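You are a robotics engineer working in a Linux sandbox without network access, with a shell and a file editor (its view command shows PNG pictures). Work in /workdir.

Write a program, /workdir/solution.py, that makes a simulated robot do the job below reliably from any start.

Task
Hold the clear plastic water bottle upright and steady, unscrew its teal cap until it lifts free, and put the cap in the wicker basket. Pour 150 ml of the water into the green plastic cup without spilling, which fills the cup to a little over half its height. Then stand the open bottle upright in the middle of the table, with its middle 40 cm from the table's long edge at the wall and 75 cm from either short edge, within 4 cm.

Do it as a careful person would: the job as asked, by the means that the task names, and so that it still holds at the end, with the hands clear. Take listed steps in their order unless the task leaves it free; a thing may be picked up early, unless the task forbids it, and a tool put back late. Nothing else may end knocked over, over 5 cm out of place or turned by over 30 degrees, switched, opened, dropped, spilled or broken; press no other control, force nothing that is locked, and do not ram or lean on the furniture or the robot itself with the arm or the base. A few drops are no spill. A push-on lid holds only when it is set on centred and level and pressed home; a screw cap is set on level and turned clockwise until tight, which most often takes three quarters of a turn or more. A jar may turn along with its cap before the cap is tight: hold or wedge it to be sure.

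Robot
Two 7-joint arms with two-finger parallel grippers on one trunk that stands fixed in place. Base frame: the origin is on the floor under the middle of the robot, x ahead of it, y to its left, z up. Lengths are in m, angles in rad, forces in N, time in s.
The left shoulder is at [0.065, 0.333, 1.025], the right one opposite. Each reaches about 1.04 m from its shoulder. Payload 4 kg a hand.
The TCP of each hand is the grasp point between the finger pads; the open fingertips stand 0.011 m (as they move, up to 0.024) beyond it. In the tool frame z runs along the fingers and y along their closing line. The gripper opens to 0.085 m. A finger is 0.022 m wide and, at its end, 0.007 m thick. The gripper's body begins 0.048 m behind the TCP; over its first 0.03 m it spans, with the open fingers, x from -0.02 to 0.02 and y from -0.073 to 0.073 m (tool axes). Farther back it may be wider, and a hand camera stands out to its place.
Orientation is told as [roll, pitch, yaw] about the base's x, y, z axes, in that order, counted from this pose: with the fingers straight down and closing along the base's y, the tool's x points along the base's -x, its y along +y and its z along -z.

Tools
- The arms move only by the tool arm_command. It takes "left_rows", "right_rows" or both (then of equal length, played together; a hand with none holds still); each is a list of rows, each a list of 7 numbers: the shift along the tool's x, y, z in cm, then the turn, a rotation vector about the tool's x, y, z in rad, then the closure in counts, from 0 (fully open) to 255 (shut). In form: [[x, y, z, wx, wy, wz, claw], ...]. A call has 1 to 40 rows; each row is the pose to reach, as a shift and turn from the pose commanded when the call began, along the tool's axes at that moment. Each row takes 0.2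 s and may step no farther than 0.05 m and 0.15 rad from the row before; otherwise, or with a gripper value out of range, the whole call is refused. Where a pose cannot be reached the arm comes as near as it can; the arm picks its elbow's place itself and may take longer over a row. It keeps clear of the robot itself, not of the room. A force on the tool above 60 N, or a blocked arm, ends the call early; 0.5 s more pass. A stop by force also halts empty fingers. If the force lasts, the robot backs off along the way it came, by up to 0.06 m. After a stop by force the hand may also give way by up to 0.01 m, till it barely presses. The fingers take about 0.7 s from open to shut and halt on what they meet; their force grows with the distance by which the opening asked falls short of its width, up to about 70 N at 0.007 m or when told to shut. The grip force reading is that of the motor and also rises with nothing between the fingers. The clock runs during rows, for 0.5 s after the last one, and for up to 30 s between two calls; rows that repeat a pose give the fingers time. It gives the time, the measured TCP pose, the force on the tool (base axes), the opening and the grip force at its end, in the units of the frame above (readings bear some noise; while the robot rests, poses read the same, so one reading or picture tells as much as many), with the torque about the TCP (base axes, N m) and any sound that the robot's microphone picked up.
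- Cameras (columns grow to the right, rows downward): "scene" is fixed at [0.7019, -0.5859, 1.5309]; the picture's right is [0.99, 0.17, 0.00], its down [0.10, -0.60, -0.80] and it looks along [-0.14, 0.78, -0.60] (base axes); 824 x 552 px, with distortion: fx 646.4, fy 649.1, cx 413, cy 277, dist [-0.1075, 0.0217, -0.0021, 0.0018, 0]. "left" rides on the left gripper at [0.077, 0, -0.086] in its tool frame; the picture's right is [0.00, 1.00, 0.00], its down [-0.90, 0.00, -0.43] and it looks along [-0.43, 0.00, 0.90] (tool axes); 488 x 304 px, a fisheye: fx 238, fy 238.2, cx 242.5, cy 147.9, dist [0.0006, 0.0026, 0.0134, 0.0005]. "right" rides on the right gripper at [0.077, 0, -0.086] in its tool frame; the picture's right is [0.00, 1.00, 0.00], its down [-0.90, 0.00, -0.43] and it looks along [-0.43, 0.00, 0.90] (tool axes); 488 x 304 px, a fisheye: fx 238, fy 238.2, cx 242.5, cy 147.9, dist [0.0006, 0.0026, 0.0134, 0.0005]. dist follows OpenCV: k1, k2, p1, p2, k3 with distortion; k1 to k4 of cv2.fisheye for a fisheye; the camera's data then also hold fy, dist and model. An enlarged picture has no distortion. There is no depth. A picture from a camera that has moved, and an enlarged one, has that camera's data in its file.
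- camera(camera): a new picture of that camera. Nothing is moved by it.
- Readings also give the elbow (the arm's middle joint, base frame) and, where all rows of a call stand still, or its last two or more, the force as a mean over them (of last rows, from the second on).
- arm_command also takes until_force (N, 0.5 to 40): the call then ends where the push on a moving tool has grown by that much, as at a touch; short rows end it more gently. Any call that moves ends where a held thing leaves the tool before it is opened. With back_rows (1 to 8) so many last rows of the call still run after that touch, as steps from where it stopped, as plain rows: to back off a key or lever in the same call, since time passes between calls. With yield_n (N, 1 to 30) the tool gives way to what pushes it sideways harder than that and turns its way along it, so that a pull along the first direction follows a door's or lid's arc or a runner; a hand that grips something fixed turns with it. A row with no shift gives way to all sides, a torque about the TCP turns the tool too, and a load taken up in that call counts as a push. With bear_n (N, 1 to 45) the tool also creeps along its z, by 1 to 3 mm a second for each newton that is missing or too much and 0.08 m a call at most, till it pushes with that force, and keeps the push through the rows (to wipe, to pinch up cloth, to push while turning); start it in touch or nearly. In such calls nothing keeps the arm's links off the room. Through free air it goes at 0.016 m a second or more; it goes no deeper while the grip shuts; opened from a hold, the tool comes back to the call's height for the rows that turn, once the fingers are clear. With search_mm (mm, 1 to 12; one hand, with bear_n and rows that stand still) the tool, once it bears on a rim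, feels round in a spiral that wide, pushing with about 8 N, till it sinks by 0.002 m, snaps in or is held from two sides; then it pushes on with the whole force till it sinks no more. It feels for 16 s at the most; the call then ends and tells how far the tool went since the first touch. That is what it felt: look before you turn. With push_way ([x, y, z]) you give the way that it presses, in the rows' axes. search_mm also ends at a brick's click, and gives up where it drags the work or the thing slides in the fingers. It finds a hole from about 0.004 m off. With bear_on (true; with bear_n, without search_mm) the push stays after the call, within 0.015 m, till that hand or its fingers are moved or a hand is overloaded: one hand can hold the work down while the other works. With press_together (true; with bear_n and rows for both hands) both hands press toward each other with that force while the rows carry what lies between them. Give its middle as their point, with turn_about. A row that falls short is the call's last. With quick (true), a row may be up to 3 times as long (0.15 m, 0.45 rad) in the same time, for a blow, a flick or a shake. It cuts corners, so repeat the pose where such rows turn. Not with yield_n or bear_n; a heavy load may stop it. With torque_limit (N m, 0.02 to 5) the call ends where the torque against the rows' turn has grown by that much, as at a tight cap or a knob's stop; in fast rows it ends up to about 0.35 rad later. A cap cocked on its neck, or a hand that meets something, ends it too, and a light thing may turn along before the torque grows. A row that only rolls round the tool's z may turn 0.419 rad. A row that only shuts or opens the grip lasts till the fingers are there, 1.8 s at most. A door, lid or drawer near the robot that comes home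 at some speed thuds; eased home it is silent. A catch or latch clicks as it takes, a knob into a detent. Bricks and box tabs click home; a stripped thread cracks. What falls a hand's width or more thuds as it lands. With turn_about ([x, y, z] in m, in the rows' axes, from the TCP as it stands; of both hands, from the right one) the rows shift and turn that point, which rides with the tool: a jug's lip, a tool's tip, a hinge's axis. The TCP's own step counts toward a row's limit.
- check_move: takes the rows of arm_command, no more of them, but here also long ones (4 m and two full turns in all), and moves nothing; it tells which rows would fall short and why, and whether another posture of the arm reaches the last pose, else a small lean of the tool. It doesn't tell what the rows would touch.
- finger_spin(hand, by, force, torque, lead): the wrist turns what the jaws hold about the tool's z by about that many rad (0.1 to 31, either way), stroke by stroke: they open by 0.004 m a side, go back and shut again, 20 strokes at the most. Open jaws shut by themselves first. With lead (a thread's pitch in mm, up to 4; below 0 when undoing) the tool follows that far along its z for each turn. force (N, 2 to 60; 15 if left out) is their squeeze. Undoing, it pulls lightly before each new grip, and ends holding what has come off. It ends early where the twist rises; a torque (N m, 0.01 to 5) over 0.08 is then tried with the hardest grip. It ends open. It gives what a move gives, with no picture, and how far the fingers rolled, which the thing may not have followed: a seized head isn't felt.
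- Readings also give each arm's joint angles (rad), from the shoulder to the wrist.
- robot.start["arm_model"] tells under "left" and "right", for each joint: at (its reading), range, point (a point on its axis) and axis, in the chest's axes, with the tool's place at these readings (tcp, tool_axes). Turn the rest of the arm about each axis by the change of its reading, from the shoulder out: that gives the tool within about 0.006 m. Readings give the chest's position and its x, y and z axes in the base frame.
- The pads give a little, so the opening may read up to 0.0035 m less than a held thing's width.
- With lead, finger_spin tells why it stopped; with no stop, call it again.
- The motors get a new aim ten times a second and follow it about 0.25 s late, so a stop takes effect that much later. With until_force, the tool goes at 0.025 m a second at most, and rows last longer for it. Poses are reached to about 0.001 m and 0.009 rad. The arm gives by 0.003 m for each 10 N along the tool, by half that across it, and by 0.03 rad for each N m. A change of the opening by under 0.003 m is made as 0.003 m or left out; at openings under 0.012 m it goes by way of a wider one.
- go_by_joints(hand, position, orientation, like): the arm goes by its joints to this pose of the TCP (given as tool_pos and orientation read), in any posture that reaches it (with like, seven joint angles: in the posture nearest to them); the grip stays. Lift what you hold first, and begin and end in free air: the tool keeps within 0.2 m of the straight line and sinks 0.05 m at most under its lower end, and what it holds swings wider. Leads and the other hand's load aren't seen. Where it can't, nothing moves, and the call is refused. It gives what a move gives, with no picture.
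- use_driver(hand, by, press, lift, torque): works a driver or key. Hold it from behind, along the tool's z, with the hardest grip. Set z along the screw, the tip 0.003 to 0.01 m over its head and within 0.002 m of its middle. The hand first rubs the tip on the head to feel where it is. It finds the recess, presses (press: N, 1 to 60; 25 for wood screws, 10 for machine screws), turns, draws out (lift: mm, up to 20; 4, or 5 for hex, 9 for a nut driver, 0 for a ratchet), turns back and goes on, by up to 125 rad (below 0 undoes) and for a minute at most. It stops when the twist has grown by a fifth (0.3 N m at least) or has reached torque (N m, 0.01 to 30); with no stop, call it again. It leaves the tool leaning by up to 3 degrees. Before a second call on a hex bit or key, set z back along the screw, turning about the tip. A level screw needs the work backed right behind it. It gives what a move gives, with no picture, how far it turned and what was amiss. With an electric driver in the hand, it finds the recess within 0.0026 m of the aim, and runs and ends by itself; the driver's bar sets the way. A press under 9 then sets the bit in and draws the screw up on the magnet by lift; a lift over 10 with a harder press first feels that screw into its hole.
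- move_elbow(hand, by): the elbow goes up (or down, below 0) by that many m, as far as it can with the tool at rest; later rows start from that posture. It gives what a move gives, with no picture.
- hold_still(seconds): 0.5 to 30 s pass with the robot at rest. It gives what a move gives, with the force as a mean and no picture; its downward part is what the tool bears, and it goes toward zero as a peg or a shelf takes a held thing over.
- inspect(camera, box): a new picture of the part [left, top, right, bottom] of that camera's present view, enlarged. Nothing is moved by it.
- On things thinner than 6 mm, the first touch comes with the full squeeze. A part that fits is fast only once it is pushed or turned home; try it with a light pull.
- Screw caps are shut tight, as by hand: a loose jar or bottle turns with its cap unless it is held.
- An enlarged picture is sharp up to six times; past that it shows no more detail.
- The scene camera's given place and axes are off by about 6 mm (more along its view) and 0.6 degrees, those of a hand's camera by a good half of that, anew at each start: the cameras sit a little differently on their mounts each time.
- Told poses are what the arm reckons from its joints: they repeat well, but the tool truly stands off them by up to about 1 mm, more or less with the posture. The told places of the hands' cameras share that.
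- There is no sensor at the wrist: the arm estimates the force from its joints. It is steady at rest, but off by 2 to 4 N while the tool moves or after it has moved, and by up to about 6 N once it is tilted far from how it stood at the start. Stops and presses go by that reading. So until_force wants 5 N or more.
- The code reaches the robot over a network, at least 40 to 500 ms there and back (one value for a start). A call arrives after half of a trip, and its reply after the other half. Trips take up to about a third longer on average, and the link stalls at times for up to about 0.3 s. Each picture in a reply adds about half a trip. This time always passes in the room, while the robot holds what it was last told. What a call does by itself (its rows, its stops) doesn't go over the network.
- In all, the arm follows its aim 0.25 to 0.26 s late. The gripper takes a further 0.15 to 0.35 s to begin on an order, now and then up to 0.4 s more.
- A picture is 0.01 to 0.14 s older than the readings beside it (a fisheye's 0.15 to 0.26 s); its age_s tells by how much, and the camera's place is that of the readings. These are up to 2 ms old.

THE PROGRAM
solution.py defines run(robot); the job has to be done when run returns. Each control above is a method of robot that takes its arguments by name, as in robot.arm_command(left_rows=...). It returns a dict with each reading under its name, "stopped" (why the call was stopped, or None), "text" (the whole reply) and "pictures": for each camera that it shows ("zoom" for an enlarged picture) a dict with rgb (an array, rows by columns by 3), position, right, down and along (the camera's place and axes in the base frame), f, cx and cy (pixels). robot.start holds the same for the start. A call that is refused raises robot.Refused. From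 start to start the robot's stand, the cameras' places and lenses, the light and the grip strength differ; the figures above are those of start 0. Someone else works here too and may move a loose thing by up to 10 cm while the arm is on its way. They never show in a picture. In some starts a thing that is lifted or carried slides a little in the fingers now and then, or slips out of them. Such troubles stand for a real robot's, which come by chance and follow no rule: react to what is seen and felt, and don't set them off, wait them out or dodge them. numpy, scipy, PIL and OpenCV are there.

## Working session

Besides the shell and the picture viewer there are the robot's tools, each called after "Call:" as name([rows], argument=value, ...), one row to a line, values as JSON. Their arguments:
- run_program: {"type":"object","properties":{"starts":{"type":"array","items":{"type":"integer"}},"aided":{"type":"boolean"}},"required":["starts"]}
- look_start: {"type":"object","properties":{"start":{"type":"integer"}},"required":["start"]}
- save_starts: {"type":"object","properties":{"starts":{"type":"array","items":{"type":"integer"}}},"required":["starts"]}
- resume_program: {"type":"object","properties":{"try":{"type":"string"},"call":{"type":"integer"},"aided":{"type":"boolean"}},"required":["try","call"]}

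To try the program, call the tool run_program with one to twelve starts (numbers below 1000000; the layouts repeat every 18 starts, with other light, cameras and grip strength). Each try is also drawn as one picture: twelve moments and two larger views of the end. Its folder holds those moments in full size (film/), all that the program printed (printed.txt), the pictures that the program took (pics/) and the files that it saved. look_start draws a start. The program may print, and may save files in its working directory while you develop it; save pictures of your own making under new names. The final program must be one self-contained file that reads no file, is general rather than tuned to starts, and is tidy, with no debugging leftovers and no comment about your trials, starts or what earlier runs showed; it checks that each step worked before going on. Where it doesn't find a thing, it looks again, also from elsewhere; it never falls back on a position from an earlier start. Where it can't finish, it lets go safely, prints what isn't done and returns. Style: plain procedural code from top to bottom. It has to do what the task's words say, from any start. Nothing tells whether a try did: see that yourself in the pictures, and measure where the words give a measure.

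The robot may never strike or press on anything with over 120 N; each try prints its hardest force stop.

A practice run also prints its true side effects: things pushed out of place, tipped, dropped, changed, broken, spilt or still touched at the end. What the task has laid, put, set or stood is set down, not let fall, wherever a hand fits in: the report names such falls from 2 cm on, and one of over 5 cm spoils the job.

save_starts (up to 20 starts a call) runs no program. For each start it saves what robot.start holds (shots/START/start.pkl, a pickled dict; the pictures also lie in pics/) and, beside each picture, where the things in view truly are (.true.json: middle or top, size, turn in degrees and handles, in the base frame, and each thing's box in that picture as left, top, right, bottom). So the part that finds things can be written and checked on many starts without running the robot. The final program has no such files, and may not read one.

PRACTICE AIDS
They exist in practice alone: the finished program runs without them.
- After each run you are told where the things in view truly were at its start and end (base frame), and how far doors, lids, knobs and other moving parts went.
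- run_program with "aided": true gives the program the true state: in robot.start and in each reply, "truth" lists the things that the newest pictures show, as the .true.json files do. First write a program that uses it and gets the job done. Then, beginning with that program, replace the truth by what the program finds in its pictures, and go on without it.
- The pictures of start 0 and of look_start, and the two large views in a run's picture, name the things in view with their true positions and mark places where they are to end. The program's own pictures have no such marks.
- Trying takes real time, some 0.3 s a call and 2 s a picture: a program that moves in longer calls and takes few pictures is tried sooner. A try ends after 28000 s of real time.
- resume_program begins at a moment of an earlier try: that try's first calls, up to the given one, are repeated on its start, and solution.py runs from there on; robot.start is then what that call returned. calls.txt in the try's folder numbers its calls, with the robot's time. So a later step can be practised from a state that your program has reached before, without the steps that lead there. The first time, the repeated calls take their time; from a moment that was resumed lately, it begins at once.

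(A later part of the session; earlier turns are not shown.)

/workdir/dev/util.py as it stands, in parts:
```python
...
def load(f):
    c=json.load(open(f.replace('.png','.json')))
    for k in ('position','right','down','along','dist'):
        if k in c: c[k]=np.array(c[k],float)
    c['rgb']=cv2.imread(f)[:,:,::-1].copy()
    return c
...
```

View /workdir/runs/011_start1/film.png

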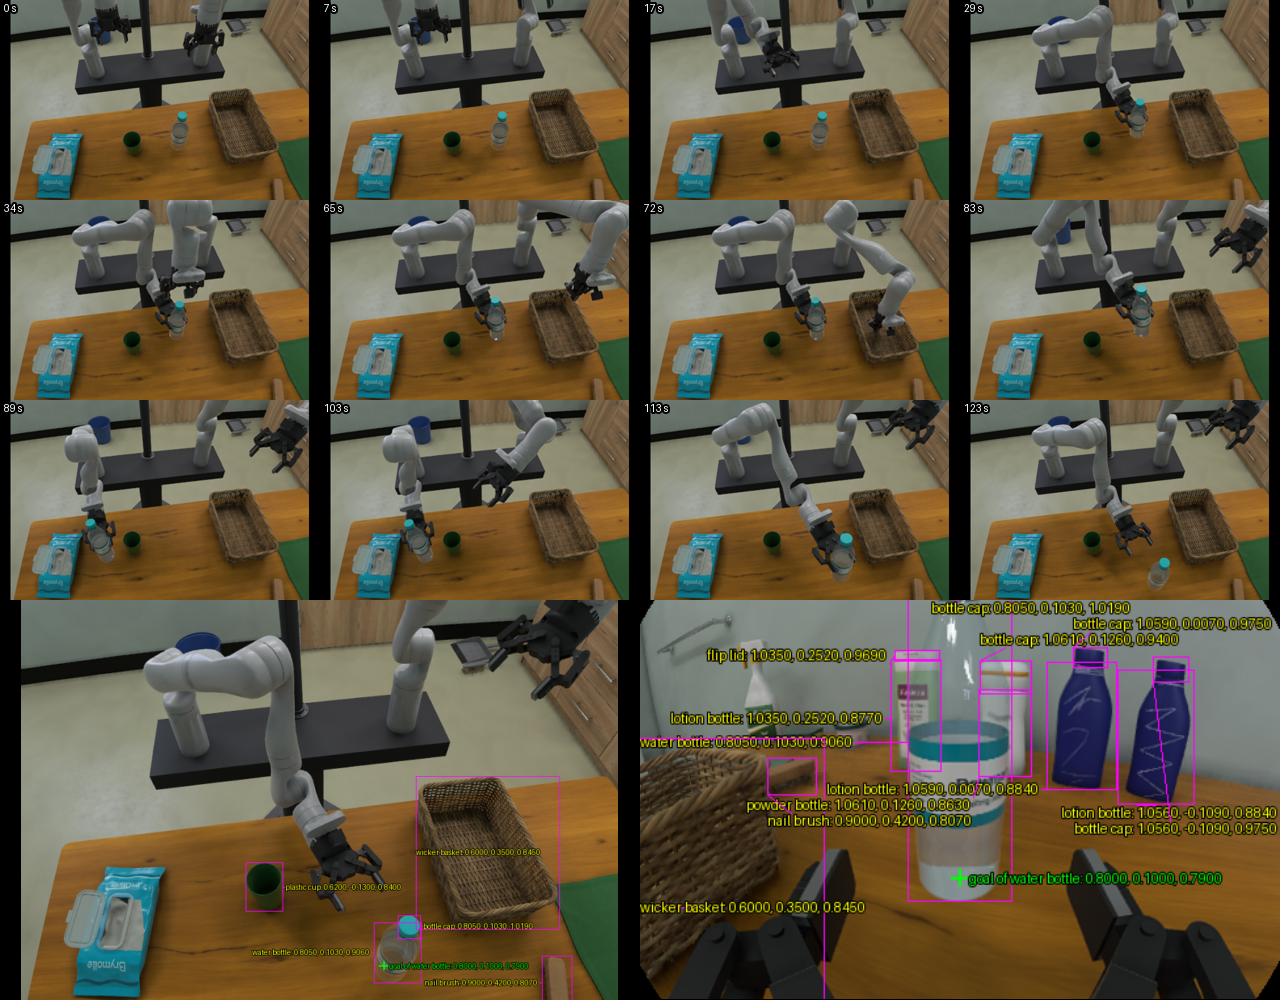

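```bash
cd /workdir; ls; ls dev runs; cat dev/lib0.py; cat dev/e8.py
```

```text
dev
pics
runs
shots
solution.py
start0
dev:
bot.py
botlev.py
cupcal.py
cupcal2.py
e1.py
e2.py
e3.py
e4.py
e5.py
e6.py
e7.py
e8.py
kin.py
lib0.py
mont.py
util.py
view.py

runs:
002_start0
003_start0
004_start0
005_start0
006_start0
007_start0
008_start0
009_start0
010_start0
011_start1
011_start2
011_start3
import json, pickle
import numpy as np
import cv2
from scipy.spatial.transform import Rotation as Rot
np.set_printoptions(precision=4, suppress=True, linewidth=160)
DOWN = np.diag([-1.0, 1.0, -1.0])
UP = np.array([0, 0, 1.0])
G = {'last': None, 'claw': {'left': 0, 'right': 0}, 'n': 0}
def keep(r):
    G['last'] = r
    return r
def pose(hand):
    r = G['last']
    return np.array(r[hand + '_tool_pos']), Rot.from_euler('xyz', r[hand + '_orientation']).as_matrix() @ DOWN
def frame(z, x):
    z = np.array(z, float); z /= np.linalg.norm(z); x = np.array(x, float); x -= z * (x @ z); x /= np.linalg.norm(x)
    return np.c_[x, np.cross(z, x), z]
def euler(R):
    import warnings
    with warnings.catch_warnings():
        warnings.simplefilter('ignore')
        return Rot.from_matrix(R @ DOWN.T).as_euler('xyz').tolist()
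def follow(robot, hand, poses, claw=None, **kw):
    if claw is not None: G['claw'][hand] = claw
    for i in range(0, len(poses), 40):
        p0, R0 = pose(hand)
        rows = [[*(100 * R0.T @ (p - p0)), *Rot.from_matrix(R0.T @ R).as_rotvec(), G['claw'][hand]] for p, R in poses[i:i + 40]]
        r = keep(robot.arm_command(**{hand + '_rows': [[float(v) for v in row] for row in rows]}, **kw))
        if r['stopped']:
            print('STOPPED', r['stopped']); break
    return r
def move(robot, hand, p, R=None, step=0.03, turn=0.12, claw=None, **kw):
    p0, R0 = pose(hand)
    R = R0 if R is None else R
    p = np.array(p, float)
    rv = Rot.from_matrix(R @ R0.T).as_rotvec()
    n = int(max(1, np.ceil(np.linalg.norm(p - p0) / step), np.ceil(np.linalg.norm(rv) / turn)))
    return follow(robot, hand, [(p0 + (p - p0) * s, Rot.from_rotvec(rv * s).as_matrix() @ R0) for s in np.arange(1, n + 1) / n], claw, **kw)
def grip(robot, hand, claw):
    G['claw'][hand] = claw
    return keep(robot.arm_command(**{hand + '_rows': [[0, 0, 0, 0, 0, 0, claw]] * 2}))
def show(tag, hand):
    r = G['last']
    print(tag, r['time_s'], hand, {k[len(hand) + 1:]: v for k, v in r.items() if k.startswith(hand + '_')})
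def truth(r, name):
    for t in r['truth']:
        if t['name'] == name: return t
def cam_to(point, at, x):
    """tool pose with the camera at `at`, looking at `point`"""
    a = np.array(point, float) - at; a /= np.linalg.norm(a)
    C = frame(a, x)
    Rt = C @ Rot.from_rotvec([0, 0.4457, 0]).as_matrix()
    return np.array(at) - Rt @ [0.077, 0, -0.086], Rt
def project(c, P):
    d = np.atleast_2d(P) - c['position']
    v = np.c_[d @ c['right'], d @ c['down'], d @ c['along']]
    K = np.array([[c['f'], 0, c['cx']], [0, c.get('fy', c['f']), c['cy']], [0, 0, 1]])
    if c.get('model') == 'fisheye':
        return cv2.fisheye.projectPoints(v[None], np.zeros(3), np.zeros(3), K, np.array(c['dist'], float))[0][0]
    return cv2.projectPoints(v, np.zeros(3), np.zeros(3), K, np.array(c.get('dist', np.zeros(5)), float))[0][:, 0]
def zoom(robot, c, name, P, half):
    u, v = project(c, P)[0]
    h, w = c['rgb'].shape[:2]
    hx, hy = half, half * h / w
    return robot.inspect(camera=name, box=[int(max(0, u - hx)), int(max(0, v - hy)), int(min(w, u + hx)), int(min(h, v + hy))])['pictures']['zoom']
T = {}
def note(r, tag):
    for t in r.get('truth', []):
        if t['name'] in ('water bottle', 'plastic cup', 'wicker basket') or (t['name'] == 'bottle cap' and abs(t['size'][0] - 0.033) < 0.002 and abs(t['size'][2] - 0.016) < 0.002):
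            T[t['name']] = t
        if t['name'] == 'wooden table': T['table'] = t
    pr, Rr = pose('right'); pl, Rl = pose('left')
    b = np.array(T['water bottle']['centre']); c = np.array(T['bottle cap']['centre'])
    print(f"{tag:10s} t={G['last']['time_s']} B={b} tilt={T['water bottle']['tilt']} inR={np.round(1000*Rr.T @ (b - pr))} cap inL={np.round(1000*Rl.T @ (c - pl))} C={T['plastic cup']['centre'][:2]} K={T.get('wicker basket', {}).get('centre')} gR={G['last']['right_gripper_width']},{G['last']['right_gripper_force']} gL={G['last']['left_gripper_width']}", [l for l in r['text'].split('\n') if l.startswith('heard')])
def at(name):
    return np.array([*T[name]['centre'][:2], 0.79])
def snap(robot, cam, tag):
    r = robot.camera(camera=cam); note(r, tag)
    json.dump(T, open(f'truth_{tag}.json', 'w'))
    pickle.dump({'pic': r['pictures'][cam], 'last': {k: v for k, v in G['last'].items() if k != 'pictures'}, 'truth': T}, open(f'p_{tag}.pkl', 'wb'))
    return r['pictures'][cam]
def run(robot):
    keep(robot.start); note(robot.start, 'start')
    FLIP = frame([0, 0, -1], [1, 0, 0])
    move(robot, 'left', [0.40, 0.25, 1.22], frame([0, 0, -1], [0, -1, 0]), turn=0.14)
    p, R = cam_to([0.72, 0.2, 0.79], np.array([0.40, 0.2, 1.44]), [1, 0, 1])
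    move(robot, 'left', p, R, turn=0.14); show('survey', 'left'); print(p)
    snap(robot, 'left', 'survey'); snap(robot, 'scene', 'scene')
    yaw = np.radians(20); d = np.array([np.cos(yaw), np.sin(yaw), 0]); Rg = frame(d, UP)
    r = keep(robot.go_by_joints(hand='right', position=[0.47, -0.04, 1.12], orientation=euler(Rg), like=[0.6, 0.6, -0.2, 2.2, -0.4, -1.4, 0.1])); show('ready', 'right')
    snap(robot, 'right', 'ready')
    for k in range(3):
        B = at('water bottle')
        move(robot, 'right', B - d * 0.15 + UP * 0.16, Rg); snap(robot, 'right', f'pre{k}')
        if np.linalg.norm(B - at('water bottle')) > 0.003: continue
        move(robot, 'right', B - d * 0.07 + UP * 0.10, Rg); snap(robot, 'right', f'near{k}')
        if np.linalg.norm(B - at('water bottle')) > 0.003: continue
        move(robot, 'right', B + UP * 0.10, Rg, step=0.015); snap(robot, 'right', f'at{k}')
        break
    grip(robot, 'right', 72); snap(robot, 'right', 'gripped')
    r = move(robot, 'right', B + UP * 0.115, Rg, step=0.005); note(r, 'lifted')
    S = np.array([0.57, B[1], 0.79])
    r = move(robot, 'right', S + UP * 0.115, Rg, step=0.015); snap(robot, 'right', 'carried')
    r = move(robot, 'right', S + UP * 0.096, Rg, step=0.003, until_force=5); show('down', 'right'); note(r, 'down')
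    S[:2] = T['bottle cap']['centre'][:2]
    move(robot, 'left', S + UP * 0.30, FLIP); show('above', 'left')
    c = snap(robot, 'left', 'hover')
    zoom(robot, c, 'left', S + UP * 0.23, 60)
    move(robot, 'left', S + UP * 0.246, FLIP, step=0.01, claw=100)
    r = keep(robot.finger_spin(hand='left', by=-12, force=30, torque=2.0, lead=-3)); print(r['text'].split('\n')[-3:]); note(r, 'spun'); show('spun', 'left')
    G['claw']['left'] = 255
    r = move(robot, 'left', pose('left')[0] + UP * 0.035, step=0.01); snap(robot, 'left', 'capup')
    for k in range(3):
        K = at('wicker basket') if 'wicker basket' in T else np.array(T['table']['top']) + [-0.2, 0.25, 0]
        move(robot, 'left', K + UP * 0.27, FLIP); snap(robot, 'left', f'basket{k}')
        if np.linalg.norm(K - at('wicker basket')) < 0.01: break
    r = move(robot, 'left', K + UP * 0.14, FLIP); snap(robot, 'left', 'basketlow')
    K = at('wicker basket')
    r = move(robot, 'left', K + UP * 0.055, FLIP); note(r, 'in')
    r = move(robot, 'left', K + UP * 0.015, FLIP, step=0.003, until_force=6); show('touch', 'left')
    grip(robot, 'left', 110)
    move(robot, 'left', K + UP * 0.24, FLIP, claw=110); grip(robot, 'left', 0); snap(robot, 'left', 'left')
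    C = at('plastic cup')
    a, e = np.radians(115), np.radians(60); Tc = C + UP * 0.08
    p, R = cam_to(Tc, Tc + 0.36 * np.array([np.cos(a) * np.cos(e), np.sin(a) * np.cos(e), np.sin(e)]), [-np.cos(a), -np.sin(a), 1])
    move(robot, 'left', [0.58, 0.33, 1.22], R); show('wait', 'left'); snap(robot, 'left', 'wait')
    yaw = np.radians(10); d = np.array([np.cos(yaw), np.sin(yaw), 0]); side = -np.cross(d, UP); Rp = frame(d, UP)
    r = move(robot, 'right', S + [0.05, 0, 0.23], Rg, step=0.02); note(r, 'high')
    r = move(robot, 'right', C - side * 0.12 + UP * 0.23, Rp, step=0.02); note(r, 'over'); show('over', 'right')
    r = move(robot, 'right', C - side * 0.12 + UP * 0.13, Rp, step=0.02); note(r, 'beside')
    move(robot, 'left', p, R); show('view', 'left'); print(p)
    c = snap(robot, 'left', 'view'); zoom(robot, c, 'left', at('plastic cup') + UP * 0.1, 60)
    C = at('plastic cup')
    r = move(robot, 'right', C - side * 0.125 + UP * 0.13, Rot.from_rotvec(-d * np.radians(68)).as_matrix() @ Rp, turn=0.06); show('tilted', 'right')
    c = snap(robot, 'left', 'tilted'); zoom(robot, c, 'left', C + UP * 0.12, 60)
    snap(robot, 'right', 'tiltedR')
    r = move(robot, 'right', C - side * 0.125 + UP * 0.13, Rp, turn=0.06); note(r, 'back')
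    move(robot, 'left', [0.5, 0.35, 1.25], R)
    r = move(robot, 'right', C - side * 0.12 + UP * 0.23, Rp, step=0.02); note(r, 'high')
    Gl = np.array(T['table']['top'])
    r = move(robot, 'right', Gl + UP * 0.23, Rg, step=0.02); note(r, 'goalhigh'); show('goal', 'right')
    r = move(robot, 'right', Gl + UP * 0.125, Rg, step=0.02); snap(robot, 'right', 'goal')
    r = move(robot, 'right', Gl + UP * 0.09, Rg, step=0.003, until_force=5); show('down', 'right'); note(r, 'down')
    grip(robot, 'right', 0)
    move(robot, 'right', pose('right')[0] - Rg[:, 2] * 0.12, step=0.02); snap(robot, 'right', 'end')
```

```bash
cd /workdir; cat dev/kin.py dev/util.py dev/cupcal2.py dev/e6.py dev/mont.py; nproc; free -g
```

```text
import pickle, numpy as np
from scipy.spatial.transform import Rotation as Rot
from scipy.optimize import least_squares
S=pickle.load(open('/workdir/shots/0/start.pkl','rb'))
M=S['arm_model']; CH=np.array(S['chest position'])
R0=np.diag([-1.,1,-1])
def fk(hand,q):
    m=M[hand]; R=np.eye(3); t=np.zeros(3); pts=[]
    for a,p,d in zip(m['axis'],m['point'],np.array(q)-m['at']):
        a=np.array(a)/np.linalg.norm(a); p=np.array(p)
        pts.append(R@p+t+CH)
        r=Rot.from_rotvec(a*d).as_matrix()
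        t=R@(p-r@p)+t; R=R@r
    return R@m['tcp']+t+CH, R@np.array(m['tool_axes']).T, np.array(pts)
def ik(hand,p,R,q0,w=0.002):
    rg=np.array(M[hand]['range'])
    def f(q):
        a,b,_=fk(hand,q)
        return np.r_[a-p,0.3*Rot.from_matrix(b@R.T).as_rotvec(),w*(q-q0)]
    s=least_squares(f,np.clip(q0,rg[:,0]+.03,rg[:,1]-.03),bounds=(rg[:,0]+.02,rg[:,1]-.02))
    return s.x,np.linalg.norm(s.fun[:6])
def frame(z,x):
    z=np.array(z,float);z/=np.linalg.norm(z);x=np.array(x,float);x-=z*(x@z);x/=np.linalg.norm(x)
    return np.c_[x,np.cross(z,x),z]
def path(hand,q,p1,R1,n=20):
    p0,Ra,_=fk(hand,q); rv=Rot.from_matrix(R1@Ra.T).as_rotvec(); worst=0
    for s in np.linspace(0,1,n+1)[1:]:
        q,e=ik(hand,p0+s*(np.array(p1)-p0),Rot.from_rotvec(rv*s).as_matrix()@Ra,q); worst=max(worst,e)
    return q,worst
import json, numpy as np, cv2
from lib0 import project
def load(f):
    c=json.load(open(f.replace('.png','.json')))
    for k in ('position','right','down','along','dist'):
        if k in c: c[k]=np.array(c[k],float)
    c['rgb']=cv2.imread(f)[:,:,::-1].copy()
    return c
def ring(C,r,n=90,axis=(0,0,1)):
    a=np.array(axis,float); u=np.cross(a,[1,0,0.01]); u/=np.linalg.norm(u); v=np.cross(a,u)
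    t=np.linspace(0,2*np.pi,n)[:,None]
    return np.array(C)+r*(np.cos(t)*u+np.sin(t)*v)
def ray(c,uv):
    uv=np.atleast_2d(np.array(uv,float))
    K=np.array([[c['f'],0,c['cx']],[0,c.get('fy',c['f']),c['cy']],[0,0,1]])
    if c.get('model')=='fisheye': x=cv2.fisheye.undistortPoints(uv[None],K,c['dist'])[0]
    else: x=cv2.undistortPoints(uv[:,None],K,c.get('dist',np.zeros(5)))[:,0]
    d=x[:,:1]*c['right']+x[:,1:]*c['down']+c['along']
    return d/np.linalg.norm(d,axis=1,keepdims=True)
def rectify(c,O,u,v,ru,rv,res):
    a=np.arange(ru[0],ru[1],res); b=np.arange(rv[1],rv[0],-res)
    A,B=np.meshgrid(a,b); P=O+A[...,None]*u+B[...,None]*v
    m=project(c,P.reshape(-1,3)).reshape(*A.shape,2).astype(np.float32)
    return cv2.remap(c['rgb'],m[...,0],m[...,1],cv2.INTER_CUBIC)
from cupcal import *
def crest(c,P,r):
    f=cv2.GaussianBlur(c['rgb'][...,1].astype(float),(0,0),.7)
    for it in range(4):
        t=np.linspace(0,2*np.pi,120,endpoint=False); u=np.c_[np.cos(t),np.sin(t),0*t]
        w=.008 if it==0 else .003
        rr=r+np.arange(-w,w,.0001)
        m=project(c,(P+u[:,None]*rr[None,:,None]).reshape(-1,3)).reshape(len(t),len(rr),2)
        s=map_coordinates(f,[m[...,1],m[...,0]],order=1)
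        k=10
        rid=np.minimum(s[:,k:-k]-s[:,:-2*k],s[:,k:-k]-s[:,2*k:])
        best=rr[k:-k][rid.argmax(1)]
        A=np.c_[u[:,:2],np.ones(len(t))]
        x=least_squares(lambda x:A@x-(best-r),np.zeros(3),loss='cauchy',f_scale=.0004).x
        P=P+[x[0],x[1],0]; r+=x[2]
    return P,r,np.median(abs(A@x-(best-r+x[2])))
def water(c,P,r):
    f=cv2.GaussianBlur(c['rgb'].astype(float),(0,0),1); g=(f[...,1]-f[...,0])/(f.sum(2)+10)
    m=((abs(g)<.07)&(f[...,2]>.75*f[...,1])).astype(np.uint8)
    ins=np.zeros_like(m); cv2.fillPoly(ins,[project(c,ring(P,r-.003)).astype(np.int32)],1)
    m=cv2.morphologyEx(m*ins,cv2.MORPH_OPEN,np.ones((5,5)))
    m2=((g<.13)).astype(np.uint8)*ins
    m=cv2.morphologyEx(m2,cv2.MORPH_OPEN,np.ones((5,5)))
    cs,_=cv2.findContours(m,cv2.RETR_EXTERNAL,cv2.CHAIN_APPROX_NONE)
    k=min([k for k in cs if cv2.contourArea(k)>500],key=lambda k:k[:,0,1].min())[:,0]
    ok=cv2.erode(ins,np.ones((7,7)))[k[:,1],k[:,0]]>0; k=k[ok].astype(float)
    d=ray(c,k)
    def res(x,rfix=None):
        s=(P[2]-x[0]-c['position'][2])/d[:,2]; q=c['position']+d*s[:,None]
        return np.linalg.norm(q[:,:2]-P[:2],axis=1)-(x[1] if rfix is None else rfix(x[0]))
    s=least_squares(res,[.05,.03],loss='cauchy',f_scale=.0003)
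    s2=least_squares(res,[.05],loss='cauchy',f_scale=.0003,args=(lambda dp:r-.0009-.088*dp,))
    return s.x,np.median(abs(s.fun)),s2.x
if __name__=='__main__':
  import glob
  for f in sorted(glob.glob(D+'*zoom.png'))[5:]+[D.replace('009','008')+f'{n}_zoom.png' for n in (150,157,160)]:
    c=load(f); P,r,e=crest(c,np.array([.669,-.083,.8895]),.0355)
    w=water(c,P,r)
    print(f[-12:],P,round(r,4),round(e,5),w[0],round(w[1],5),w[2])
def run(robot):
    keep(robot.hold_still(seconds=0.5))
    G['claw'] = {'left': 0, 'right': 72}
    C = np.array([0.67, -0.08, 0.79]); T = C + UP * 0.07
    yaw = np.radians(10); d = np.array([np.cos(yaw), np.sin(yaw), 0]); side = -np.cross(d, UP)
    Rp = frame(d, UP)
    def view(az, el, dist):
        a, e = np.radians(az), np.radians(el)
        at = T + dist * np.array([np.cos(a) * np.cos(e), np.sin(a) * np.cos(e), np.sin(e)])
        p, R = cam_to(T, at, [np.cos(a), np.sin(a), 0] if el > 45 else [np.cos(a), np.sin(a), 0.01])
        move(robot, 'left', p, R); print(az, el, pose('left')[0] - p)
        c = robot.camera(camera='left')['pictures']['left']
        zoom(robot, c, 'left', T, 75)
        return c
    def tilt(deg, turn, lip=0.010, over=0.014):
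        R = Rot.from_rotvec(-d * np.radians(deg)).as_matrix() @ Rp
        L = C + side * lip + UP * (0.1 + over)
        return move(robot, 'right', L - R @ [0.133, 0, 0.002] + 0.014 * (UP * np.sin(np.radians(deg)) - side * np.cos(np.radians(deg))), R, turn=turn, step=0.01)
    move(robot, 'left', pose('left')[0] + [0, 0.05, 0.05])
    move(robot, 'right', pose('right')[0] - side * 0.05)
    view(120, 88, 0.30)
    view(120, 70, 0.30)
    c = view(120, 62, 0.31)
    tilt(70, 0.03, over=0.04)
    tilt(84, 0.03)
    zoom(robot, c, 'left', T + UP * 0.02, 60)
    r = robot.camera(camera='scene'); zoom(robot, r['pictures']['scene'], 'scene', T + UP * 0.03, 100)
    r = tilt(91, 0.03)
    print(r['time_s'], r['right_ft_force'], np.degrees(np.arccos(pose('right')[1][2, 0])))
    for k in range(22):
        r = keep(robot.hold_still(seconds=0.5 if k < 14 else 2)); print(r['time_s'], r['right_mean force'])
        zoom(robot, c, 'left', T + UP * 0.02, 60)
    tilt(80, 0.04, over=0.02)
    tilt(70, 0.03, over=0.04)
    move(robot, 'right', pose('right')[0] - side * 0.05)
    zoom(robot, c, 'left', T + UP * 0.02, 60)
    view(120, 88, 0.30)
    view(120, 70, 0.30)
    view(120, 50, 0.30)
    view(170, 60, 0.30)
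    view(100, 60, 0.30)
import sys
from PIL import Image, ImageDraw
out=sys.argv[1]; cols=int(sys.argv[2]); w=int(sys.argv[3]); fs=sys.argv[4:]
ims=[Image.open(f).convert('RGB') for f in fs]
ims=[i.resize((w,int(i.height*w/i.width)),Image.LANCZOS) for i in ims]
h=max(i.height for i in ims); rows=(len(ims)+cols-1)//cols
W=Image.new('RGB',(cols*w,rows*h))
for k,(i,f) in enumerate(zip(ims,fs)):
    ImageDraw.Draw(i).text((3,3),'/'.join(f.replace('/pics','').split('/')[-2:]),fill=(255,255,0))
    W.paste(i,((k%cols)*w,(k//cols)*h))
W.save(out)
2
               total        used        free      shared  buff/cache   available
Mem:               3           0           3           0           0           3
Swap:              0           0           0
```

```bash
cd /workdir; ls runs/011_start1 runs/011_start1/pics; cat runs/011_start1/printed.txt | cut -c1-420; python3 -c "
import pickle
S=pickle.load(open('shots/0/start.pkl','rb'));print(S.keys()); print(S['text'][:1500])"
```

```text
runs/011_start1:
calls.txt
film
film.png
p_at0.pkl
p_basket0.pkl
p_basketlow.pkl
p_capup.pkl
p_carried.pkl
p_end.pkl
p_goal.pkl
p_gripped.pkl
p_hover.pkl
p_left.pkl
p_near0.pkl
p_pre0.pkl
p_ready.pkl
p_scene.pkl
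p_survey.pkl
p_tilted.pkl
p_tiltedR.pkl
p_view.pkl
p_wait.pkl
pics
printed.txt
solution.py
truth_at0.json
truth_basket0.json
truth_basketlow.json
truth_capup.json
truth_carried.json
truth_end.json
truth_goal.json
truth_gripped.json
truth_hover.json
truth_left.json
truth_near0.json
truth_pre0.json
truth_ready.json
truth_scene.json
truth_survey.json
truth_tilted.json
truth_tiltedR.json
truth_view.json
truth_wait.json

runs/011_start1/pics:
000_left.json
000_left.png
000_right.json
000_right.png
000_scene.json
000_scene.png
004_left.json
004_left.png
005_scene.json
005_scene.png
008_right.json
008_right.png
010_right.json
010_right.png
012_right.json
012_right.png
015_right.json
015_right.png
017_right.json
017_right.png
020_right.json
020_right.png
025_left.json
025_left.png
026_zoom.json
026_zoom.png
031_left.json
031_left.png
034_left.json
034_left.png
036_left.json
036_left.png
044_left.json
044_left.png
046_left.json
046_left.png
053_left.json
053_left.png
054_zoom.json
054_zoom.png
057_left.json
057_left.png
058_zoom.json
058_zoom.png
059_right.json
059_right.png
067_right.json
067_right.png
072_right.json
072_right.png
start      t=0.0 B=[0.62  0.07  0.906] tilt=0 inR=[-275.  221.  268.] cap inL=[-197. -110.  116.] C=[0.62, -0.13] K=[0.6, 0.35, 0.845] gR=0.0851,0.0 gL=0.0851 []
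survey 6.4 left {'tool_pos': [0.4204, 0.1995, 1.3257], 'orientation': [-0.01, 0.904, 3.14], 'ft_force': [0.1, 0.7, -3.9], 'moment': [0.02, -0.81, -0.36], 'gripper_width': 0.0851, 'gripper_force': 0.1, 'joint angles': [-0.588, -0.49, -0.597, 1.562, -0.22, 1.079, -0.079], 'elbow': [-0.1111, 0.224, 1.3942]}
[0.4199 0.2    1.3263]
survey     t=6.4 B=[0.62  0.07  0.906] tilt=0 inR=[-275.  221.  268.] cap inL=[-118.  133.  346.] C=[0.62, -0.13] K=[0.6, 0.35, 0.845] gR=0.0851,0.1 gL=0.0851 []
scene      t=6.4 B=[0.62  0.07  0.906] tilt=0 inR=[-275.  221.  268.] cap inL=[-118.  133.  346.] C=[0.62, -0.13] K=[0.6, 0.35, 0.845] gR=0.0851,0.1 gL=0.0851 []
ready 17.3 right {'tool_pos': [0.4695, -0.0396, 1.1205], 'orientation': [0.502, 1.571, -2.292], 'ft_force': [2.9, 2.6, 1.0], 'moment': [-0.22, -0.4, 0.24], 'gripper_width': 0.0851, 'gripper_force': 0.1, 'joint angles': [0.559, 0.384, -0.55, 2.527, -0.714, -1.485, 0.335], 'elbow': [0.1941, -0.253, 1.4162]}
ready      t=17.3 B=[0.62  0.07  0.906] tilt=0 inR=[-215.  -52.  179.] cap inL=[-118.  132.  347.] C=[0.62, -0.13] K=[0.6, 0.35, 0.845] gR=0.0851,0.1 gL=0.0851 []
pre0       t=19.7 B=[0.62  0.07  0.906] tilt=0 inR=[-44.  -0. 150.] cap inL=[-118.  132.  347.] C=[0.62, -0.13] K=[0.6, 0.35, 0.845] gR=0.0851,0.0 gL=0.0851 []
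near0      t=21.6 B=[0.62  0.07  0.906] tilt=0 inR=[16. -0. 70.] cap inL=[-118.  132.  347.] C=[0.62, -0.13] K=[0.6, 0.35, 0.845] gR=0.0851,0.1 gL=0.0851 []
at0        t=23.6 B=[0.62  0.07  0.906] tilt=0 inR=[16.  0. -0.] cap inL=[-118.  132.  347.] C=[0.62, -0.13] K=[0.6, 0.35, 0.845] gR=0.0851,0.1 gL=0.0851 []
gripped    t=25.4 B=[0.62  0.07  0.906] tilt=0 inR=[15.  0.  0.] cap inL=[-118.  132.  347.] C=[0.62, -0.13] K=[0.6, 0.35, 0.845] gR=0.0636,12.6 gL=0.0851 []
lifted     t=27.0 B=[0.621 0.07  0.92 ] tilt=0 inR=[16. -0.  0.] cap inL=[-106.  132.  339.] C=[0.62, -0.13] K=[0.6, 0.35, 0.845] gR=0.0636,12.5 gL=0.0851 []
carried    t=28.5 B=[0.57  0.071 0.921] tilt=0 inR=[16. -0.  0.] cap inL=[-137.  131.  298.] C=[0.62, -0.13] K=[0.6, 0.35, 0.845] gR=0.0636,11.9 gL=0.0851 []
STOPPED stopped in row 7 (right hand): the force on the tool changed by as much as was asked; the commanded pose now lies on the row's line, as far along as the tool got
down 31.1 right {'tool_pos': [0.5699, 0.0699, 0.8908], 'orientation': [-2.838, 1.571, 0.646], 'ft_force': [2.3, 1.9, 2.1], 'moment': [-0.3, -0.16, 0.27], 'gripper_width': 0.0636, 'gripper_force': 12.2, 'joint angles': [0.876, 1.134, -0.073, 2.051, -0.565, -1.644, 0.033], 'elbow': [0.308, -0.0408, 1.2029]}
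down       t=31.1 B=[0.571 0.07  0.907] tilt=0 inR=[16.  0.  1.] cap inL=[-147.  132.  307.] C=[0.62, -0.13] K=[0.6, 0.35, 0.845] gR=0.0636,12.2 gL=0.0851 []
above 34.3 left {'tool_pos': [0.5707, 0.07, 1.0898], 'orientation': [-0.004, -0.003, -3.14], 'ft_force': [-1.0, 0.4, -0.1], 'moment': [-0.02, -0.3, -0.17], 'gripper_width': 0.0851, 'gripper_force': 0.1, 'joint angles': [-2.384, -0.803, -2.093, 0.721, -0.705, 1.866, -0.117], 'elbow': [0.2722, 0.109, 1.313]}
hover      t=34.3 B=[0.57  0.07  0.907] tilt=0 inR=[16. -0.  0.] cap inL=[-0.  0. 71.] C=[0.62, -0.13] K=[0.6, 0.35, 0.845] gR=0.0636,11.5 gL=0.0851 []
['fingers rolled: -0.663', 'strokes: 1', 'stopped: the grip shut on nothing']
spun       t=58.3 B=[0.563 0.064 0.909] tilt=8 inR=[18.  1. -7.] cap inL=[28. -0. 17.] C=[0.62, -0.13] K=[0.6, 0.35, 0.845] gR=0.0633,10.0 gL=0.0 []
spun 58.3 left {'tool_pos': [0.5725, 0.0747, 1.0371], 'orientation': [-0.009, 0.005, 0.667], 'ft_force': [0.4, 1.9, -2.1], 'mean force': [0.47, 1.86, -2.08], 'moment': [-0.17, -0.11, -0.06], 'gripper_width': 0.0, 'gripper_force': 44.4, 'joint angles': [-2.557, -0.675, -2.754, 0.946, -0.248, 1.555, 2.201], 'elbow': [0.271, 0.1691, 1.352]}
capup      t=59.8 B=[0.563 0.065 0.909] tilt=8 inR=[18.  0. -7.] cap inL=[27. -0. 52.] C=[0.62, -0.13] K=[0.6, 0.35, 0.845] gR=0.0633,9.4 gL=0.0 []
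basket0    t=65.0 B=[0.563 0.065 0.909] tilt=7 inR=[18.  0. -7.] cap inL=[-49. 293.  41.] C=[0.62, -0.13] K=[0.6, 0.35, 0.845] gR=0.0633,10.1 gL=0.0 []
basketlow  t=67.0 B=[0.564 0.065 0.909] tilt=7 inR=[18.  0. -6.] cap inL=[-49. 293. -92.] C=[0.62, -0.13] K=[0.6, 0.35, 0.845] gR=0.0633,10.2 gL=0.0 []
in         t=68.7 B=[0.564 0.065 0.909] tilt=7 inR=[18.  0. -6.] cap inL=[ -49.  292. -175.] C=[0.62, -0.13] K=[0.6, 0.35, 0.845] gR=0.0633,9.8 gL=0.0 []
STOPPED stopped in row 11 (left hand): the force on the tool changed by as much as was asked; the commanded pose now lies on the row's line, as far along as the tool got
touch 71.6 left {'tool_pos': [0.5999, 0.3495, 0.8214], 'orientation': [-0.002, 0.002, 3.14], 'ft_force': [0.4, 1.3, -1.7], 'moment': [-0.19, -0.01, -0.1], 'gripper_width': 0.0, 'gripper_force': 44.4, 'joint angles': [-2.723, -0.965, -2.178, 1.449, -0.826, 1.161, 0.674], 'elbow': [0.373, 0.1739, 1.2599]}
left       t=77.2 B=[0.564 0.065 0.909] tilt=7 inR=[18.  0. -6.] cap inL=[-48. 291.   9.] C=[0.62, -0.13] K=[0.6, 0.35, 0.845] gR=0.0633,9.7 gL=0.0847 []
wait 80.8 left {'tool_pos': [0.5805, 0.33, 1.2153], 'orientation': [0.017, 0.95, 2.049], 'ft_force': [-0.7, -0.9, -4.5], 'moment': [-0.31, -0.55, -0.15], 'gripper_width': 0.0847, 'gripper_force': 0.1, 'joint angles': [-3.058, -0.579, -1.953, 1.239, -1.442, 2.049, 1.822], 'elbow': [0.2931, 0.2961, 1.374]}
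wait       t=80.8 B=[0.564 0.065 0.909] tilt=7 inR=[18.  0. -6.] cap inL=[-26. 144. 302.] C=[0.62, -0.13] K=[0.6, 0.35, 0.845] gR=0.0633,9.5 gL=0.0847 []
high       t=83.2 B=[0.616 0.067 1.038] tilt=7 inR=[17.  1. -6.] cap inL=[ 90.  97. 244.] C=[0.62, -0.13] K=[0.6, 0.35, 0.845] gR=0.0633,10.0 gL=0.0847 []
over       t=87.1 B=[ 0.635 -0.25   1.037] tilt=7 inR=[17.  0. -6.] cap inL=[255. 223. 481.] C=[0.62, -0.13] K=[0.6, 0.35, 0.845] gR=0.0633,9.8 gL=0.0847 []
over 87.1 right {'tool_pos': [0.6407, -0.2487, 1.0199], 'orientation': [1.679, 1.567, -1.281], 'ft_force': [2.9, 5.2, -2.4], 'moment': [0.04, -0.38, -0.21], 'gripper_width': 0.0633, 'gripper_force': 9.8, 'joint angles': [0.243, 0.75, 0.208, 2.428, 0.089, -1.609, -0.134], 'elbow': [0.3409, -0.2659, 1.3321]}
beside     t=88.9 B=[ 0.635 -0.249  0.937] tilt=7 inR=[17.  0. -6.] cap inL=[175. 221. 539.] C=[0.62, -0.13] K=[0.6, 0.35, 0.845] gR=0.0633,9.6 gL=0.0847 []
view 92.0 left {'tool_pos': [0.5551, 0.0085, 1.0691], 'orientation': [-0.003, 0.967, 2.0], 'ft_force': [-0.1, -0.3, -3.1], 'moment': [-0.23, -0.35, -0.37], 'gripper_width': 0.0847, 'gripper_force': 0.1, 'joint angles': [-2.189, -0.572, -1.974, 1.81, -1.593, 1.318, 1.911], 'elbow': [0.183, 0.1317, 1.375]}
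[0.5555 0.0084 1.0696]
view       t=92.0 B=[ 0.635 -0.249  0.937] tilt=7 inR=[17.  0. -6.] cap inL=[135.  48. 231.] C=[0.62, -0.13] K=[0.6, 0.35, 0.845] gR=0.0633,10.0 gL=0.0847 []
tilted 97.3 right {'tool_pos': [0.642, -0.2528, 0.9207], 'orientation': [1.574, 0.382, -1.394], 'ft_force': [2.9, 5.1, -1.8], 'moment': [0.0, -0.37, -0.28], 'gripper_width': 0.0633, 'gripper_force': 9.9, 'joint angles': [0.548, 1.204, 0.6, 2.374, -0.12, -1.869, 0.593], 'elbow': [0.4, -0.13, 1.1719]}
tilted     t=97.3 B=[ 0.633 -0.238  0.927] tilt=67 inR=[17. -0. -6.] cap inL=[  5.  19. 183.] C=[0.62, -0.13] K=[0.6, 0.35, 0.845] gR=0.0633,9.9 gL=0.0847 []
tiltedR    t=97.3 B=[ 0.633 -0.238  0.927] tilt=67 inR=[17. -0. -6.] cap inL=[  5.  19. 183.] C=[0.62, -0.13] K=[0.6, 0.35, 0.845] gR=0.0633,9.9 gL=0.0847 []
back       t=103.0 B=[ 0.636 -0.256  0.937] tilt=6 inR=[17.  1. -6.] cap inL=[138.  50. 236.] C=[0.62, -0.13] K=[0.6, 0.35, 0.845] gR=0.0633,9.9 gL=0.0847 []
high       t=108.2 B=[ 0.635 -0.249  1.038] tilt=6 inR=[18.  1. -6.] cap inL=[256. 143. 533.] C=[0.62, -0.13] K=[0.6, 0.35, 0.845] gR=0.0633,9.7 gL=0.0847 []
goalhigh   t=113.1 B=[0.795 0.098 1.036] tilt=7 inR=[17.  0. -6.] cap inL=[ 116. -150.  335.] C=[0.62, -0.13] K=[0.6, 0.35, 0.845] gR=0.0633,9.9 gL=0.0847 []
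goal 113.1 right {'tool_pos': [0.8009, 0.1003, 1.0191], 'orientation': [0.447, 1.571, -2.344], 'ft_force': [2.7, 3.9, -1.8], 'moment': [-0.14, -0.25, 0.05], 'gripper_width': 0.0633, 'gripper_force': 9.9, 'joint angles': [0.656, 0.983, 0.061, 1.452, -0.36, -0.881, 0.183], 'elbow': [0.3409, -0.1211, 1.2579]}
goal       t=115.0 B=[0.794 0.097 0.932] tilt=7 inR=[17. -0. -7.] cap inL=[  31. -148.  395.] C=[0.62, -0.13] K=[0.6, 0.35, 0.845] gR=0.0633,9.5 gL=0.0847 []
STOPPED stopped in row 12 (right hand): the force on the tool changed by as much as was asked; the commanded pose now lies on the row's line, as far along as the tool got
down 118.5 right {'tool_pos': [0.8009, 0.1003, 0.891], 'orientation': [-2.965, 1.564, 0.526], 'ft_force': [2.8, 3.1, 1.5], 'moment': [-0.3, -0.12, 0.17], 'gripper_width': 0.0633, 'gripper_force': 9.2, 'joint angles': [0.653, 1.239, 0.056, 1.381, -0.328, -1.065, 0.108], 'elbow': [0.3789, -0.0919, 1.161]}
down       t=118.5 B=[0.795 0.098 0.908] tilt=6 inR=[17.  0. -6.] cap inL=[  11. -152.  407.] C=[0.62, -0.13] K=[0.6, 0.35, 0.845] gR=0.0633,9.2 gL=0.0847 []
end        t=122.3 B=[0.805 0.103 0.906] tilt=0 inR=[ 15.  -0. 127.] cap inL=[  10. -174.  408.] C=[0.62, -0.13] K=[0.6, 0.35, 0.845] gR=0.0851,0.2 gL=0.0847 []
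dict_keys(['stopped', 'text', 'time_s', 'left_tool_pos', 'left_orientation', 'left_ft_force', 'left_moment', 'left_gripper_width', 'left_gripper_force', 'left_joint angles', 'left_elbow', 'right_tool_pos', 'right_orientation', 'right_ft_force', 'right_moment', 'right_gripper_width', 'right_gripper_force', 'right_joint angles', 'right_elbow', 'chest position', 'chest axes', 'pictures', 'arm_model'])
time_s: 0.0
left_tool_pos: [0.319, 0.1991, 1.2223]
left_orientation: [0.0, 0.0, 0.0]
left_ft_force: [0.0, 0.0, 0.0]
left_moment: [0.0, 0.0, 0.0]
left_gripper_width: 0.0851
left_gripper_force: 0.0
left_joint angles: [1.019, -0.049, 0.52, 1.335, 0.024, 1.85, 2.649]
left_elbow: [0.0561, 0.3479, 1.445]
right_tool_pos: [0.3694, -0.0719, 1.1339]
right_orientation: [0.0, 0.0, 0.0]
right_ft_force: [0.0, 0.0, 0.0]
right_moment: [0.0, 0.0, 0.0]
right_gripper_width: 0.0851
right_gripper_force: 0.1
right_joint angles: [0.663, 0.213, -0.037, 1.333, 0.009, 1.593, 2.442]
right_elbow: [0.1329, -0.28, 1.4361]
chest position: [0.0001, 0.0, 1.0247]
chest axes: [[1.0, -0.0002, 0.0], [0.0002, 1.0, 0.0], [0.0, 0.0, 1.0]]
```

```bash
cd /workdir; python3 dev/mont.py /tmp/m.png 4 488 $(ls runs/011_start2/pics/*.png | tail -n 24)
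```

```text
(no output)
```

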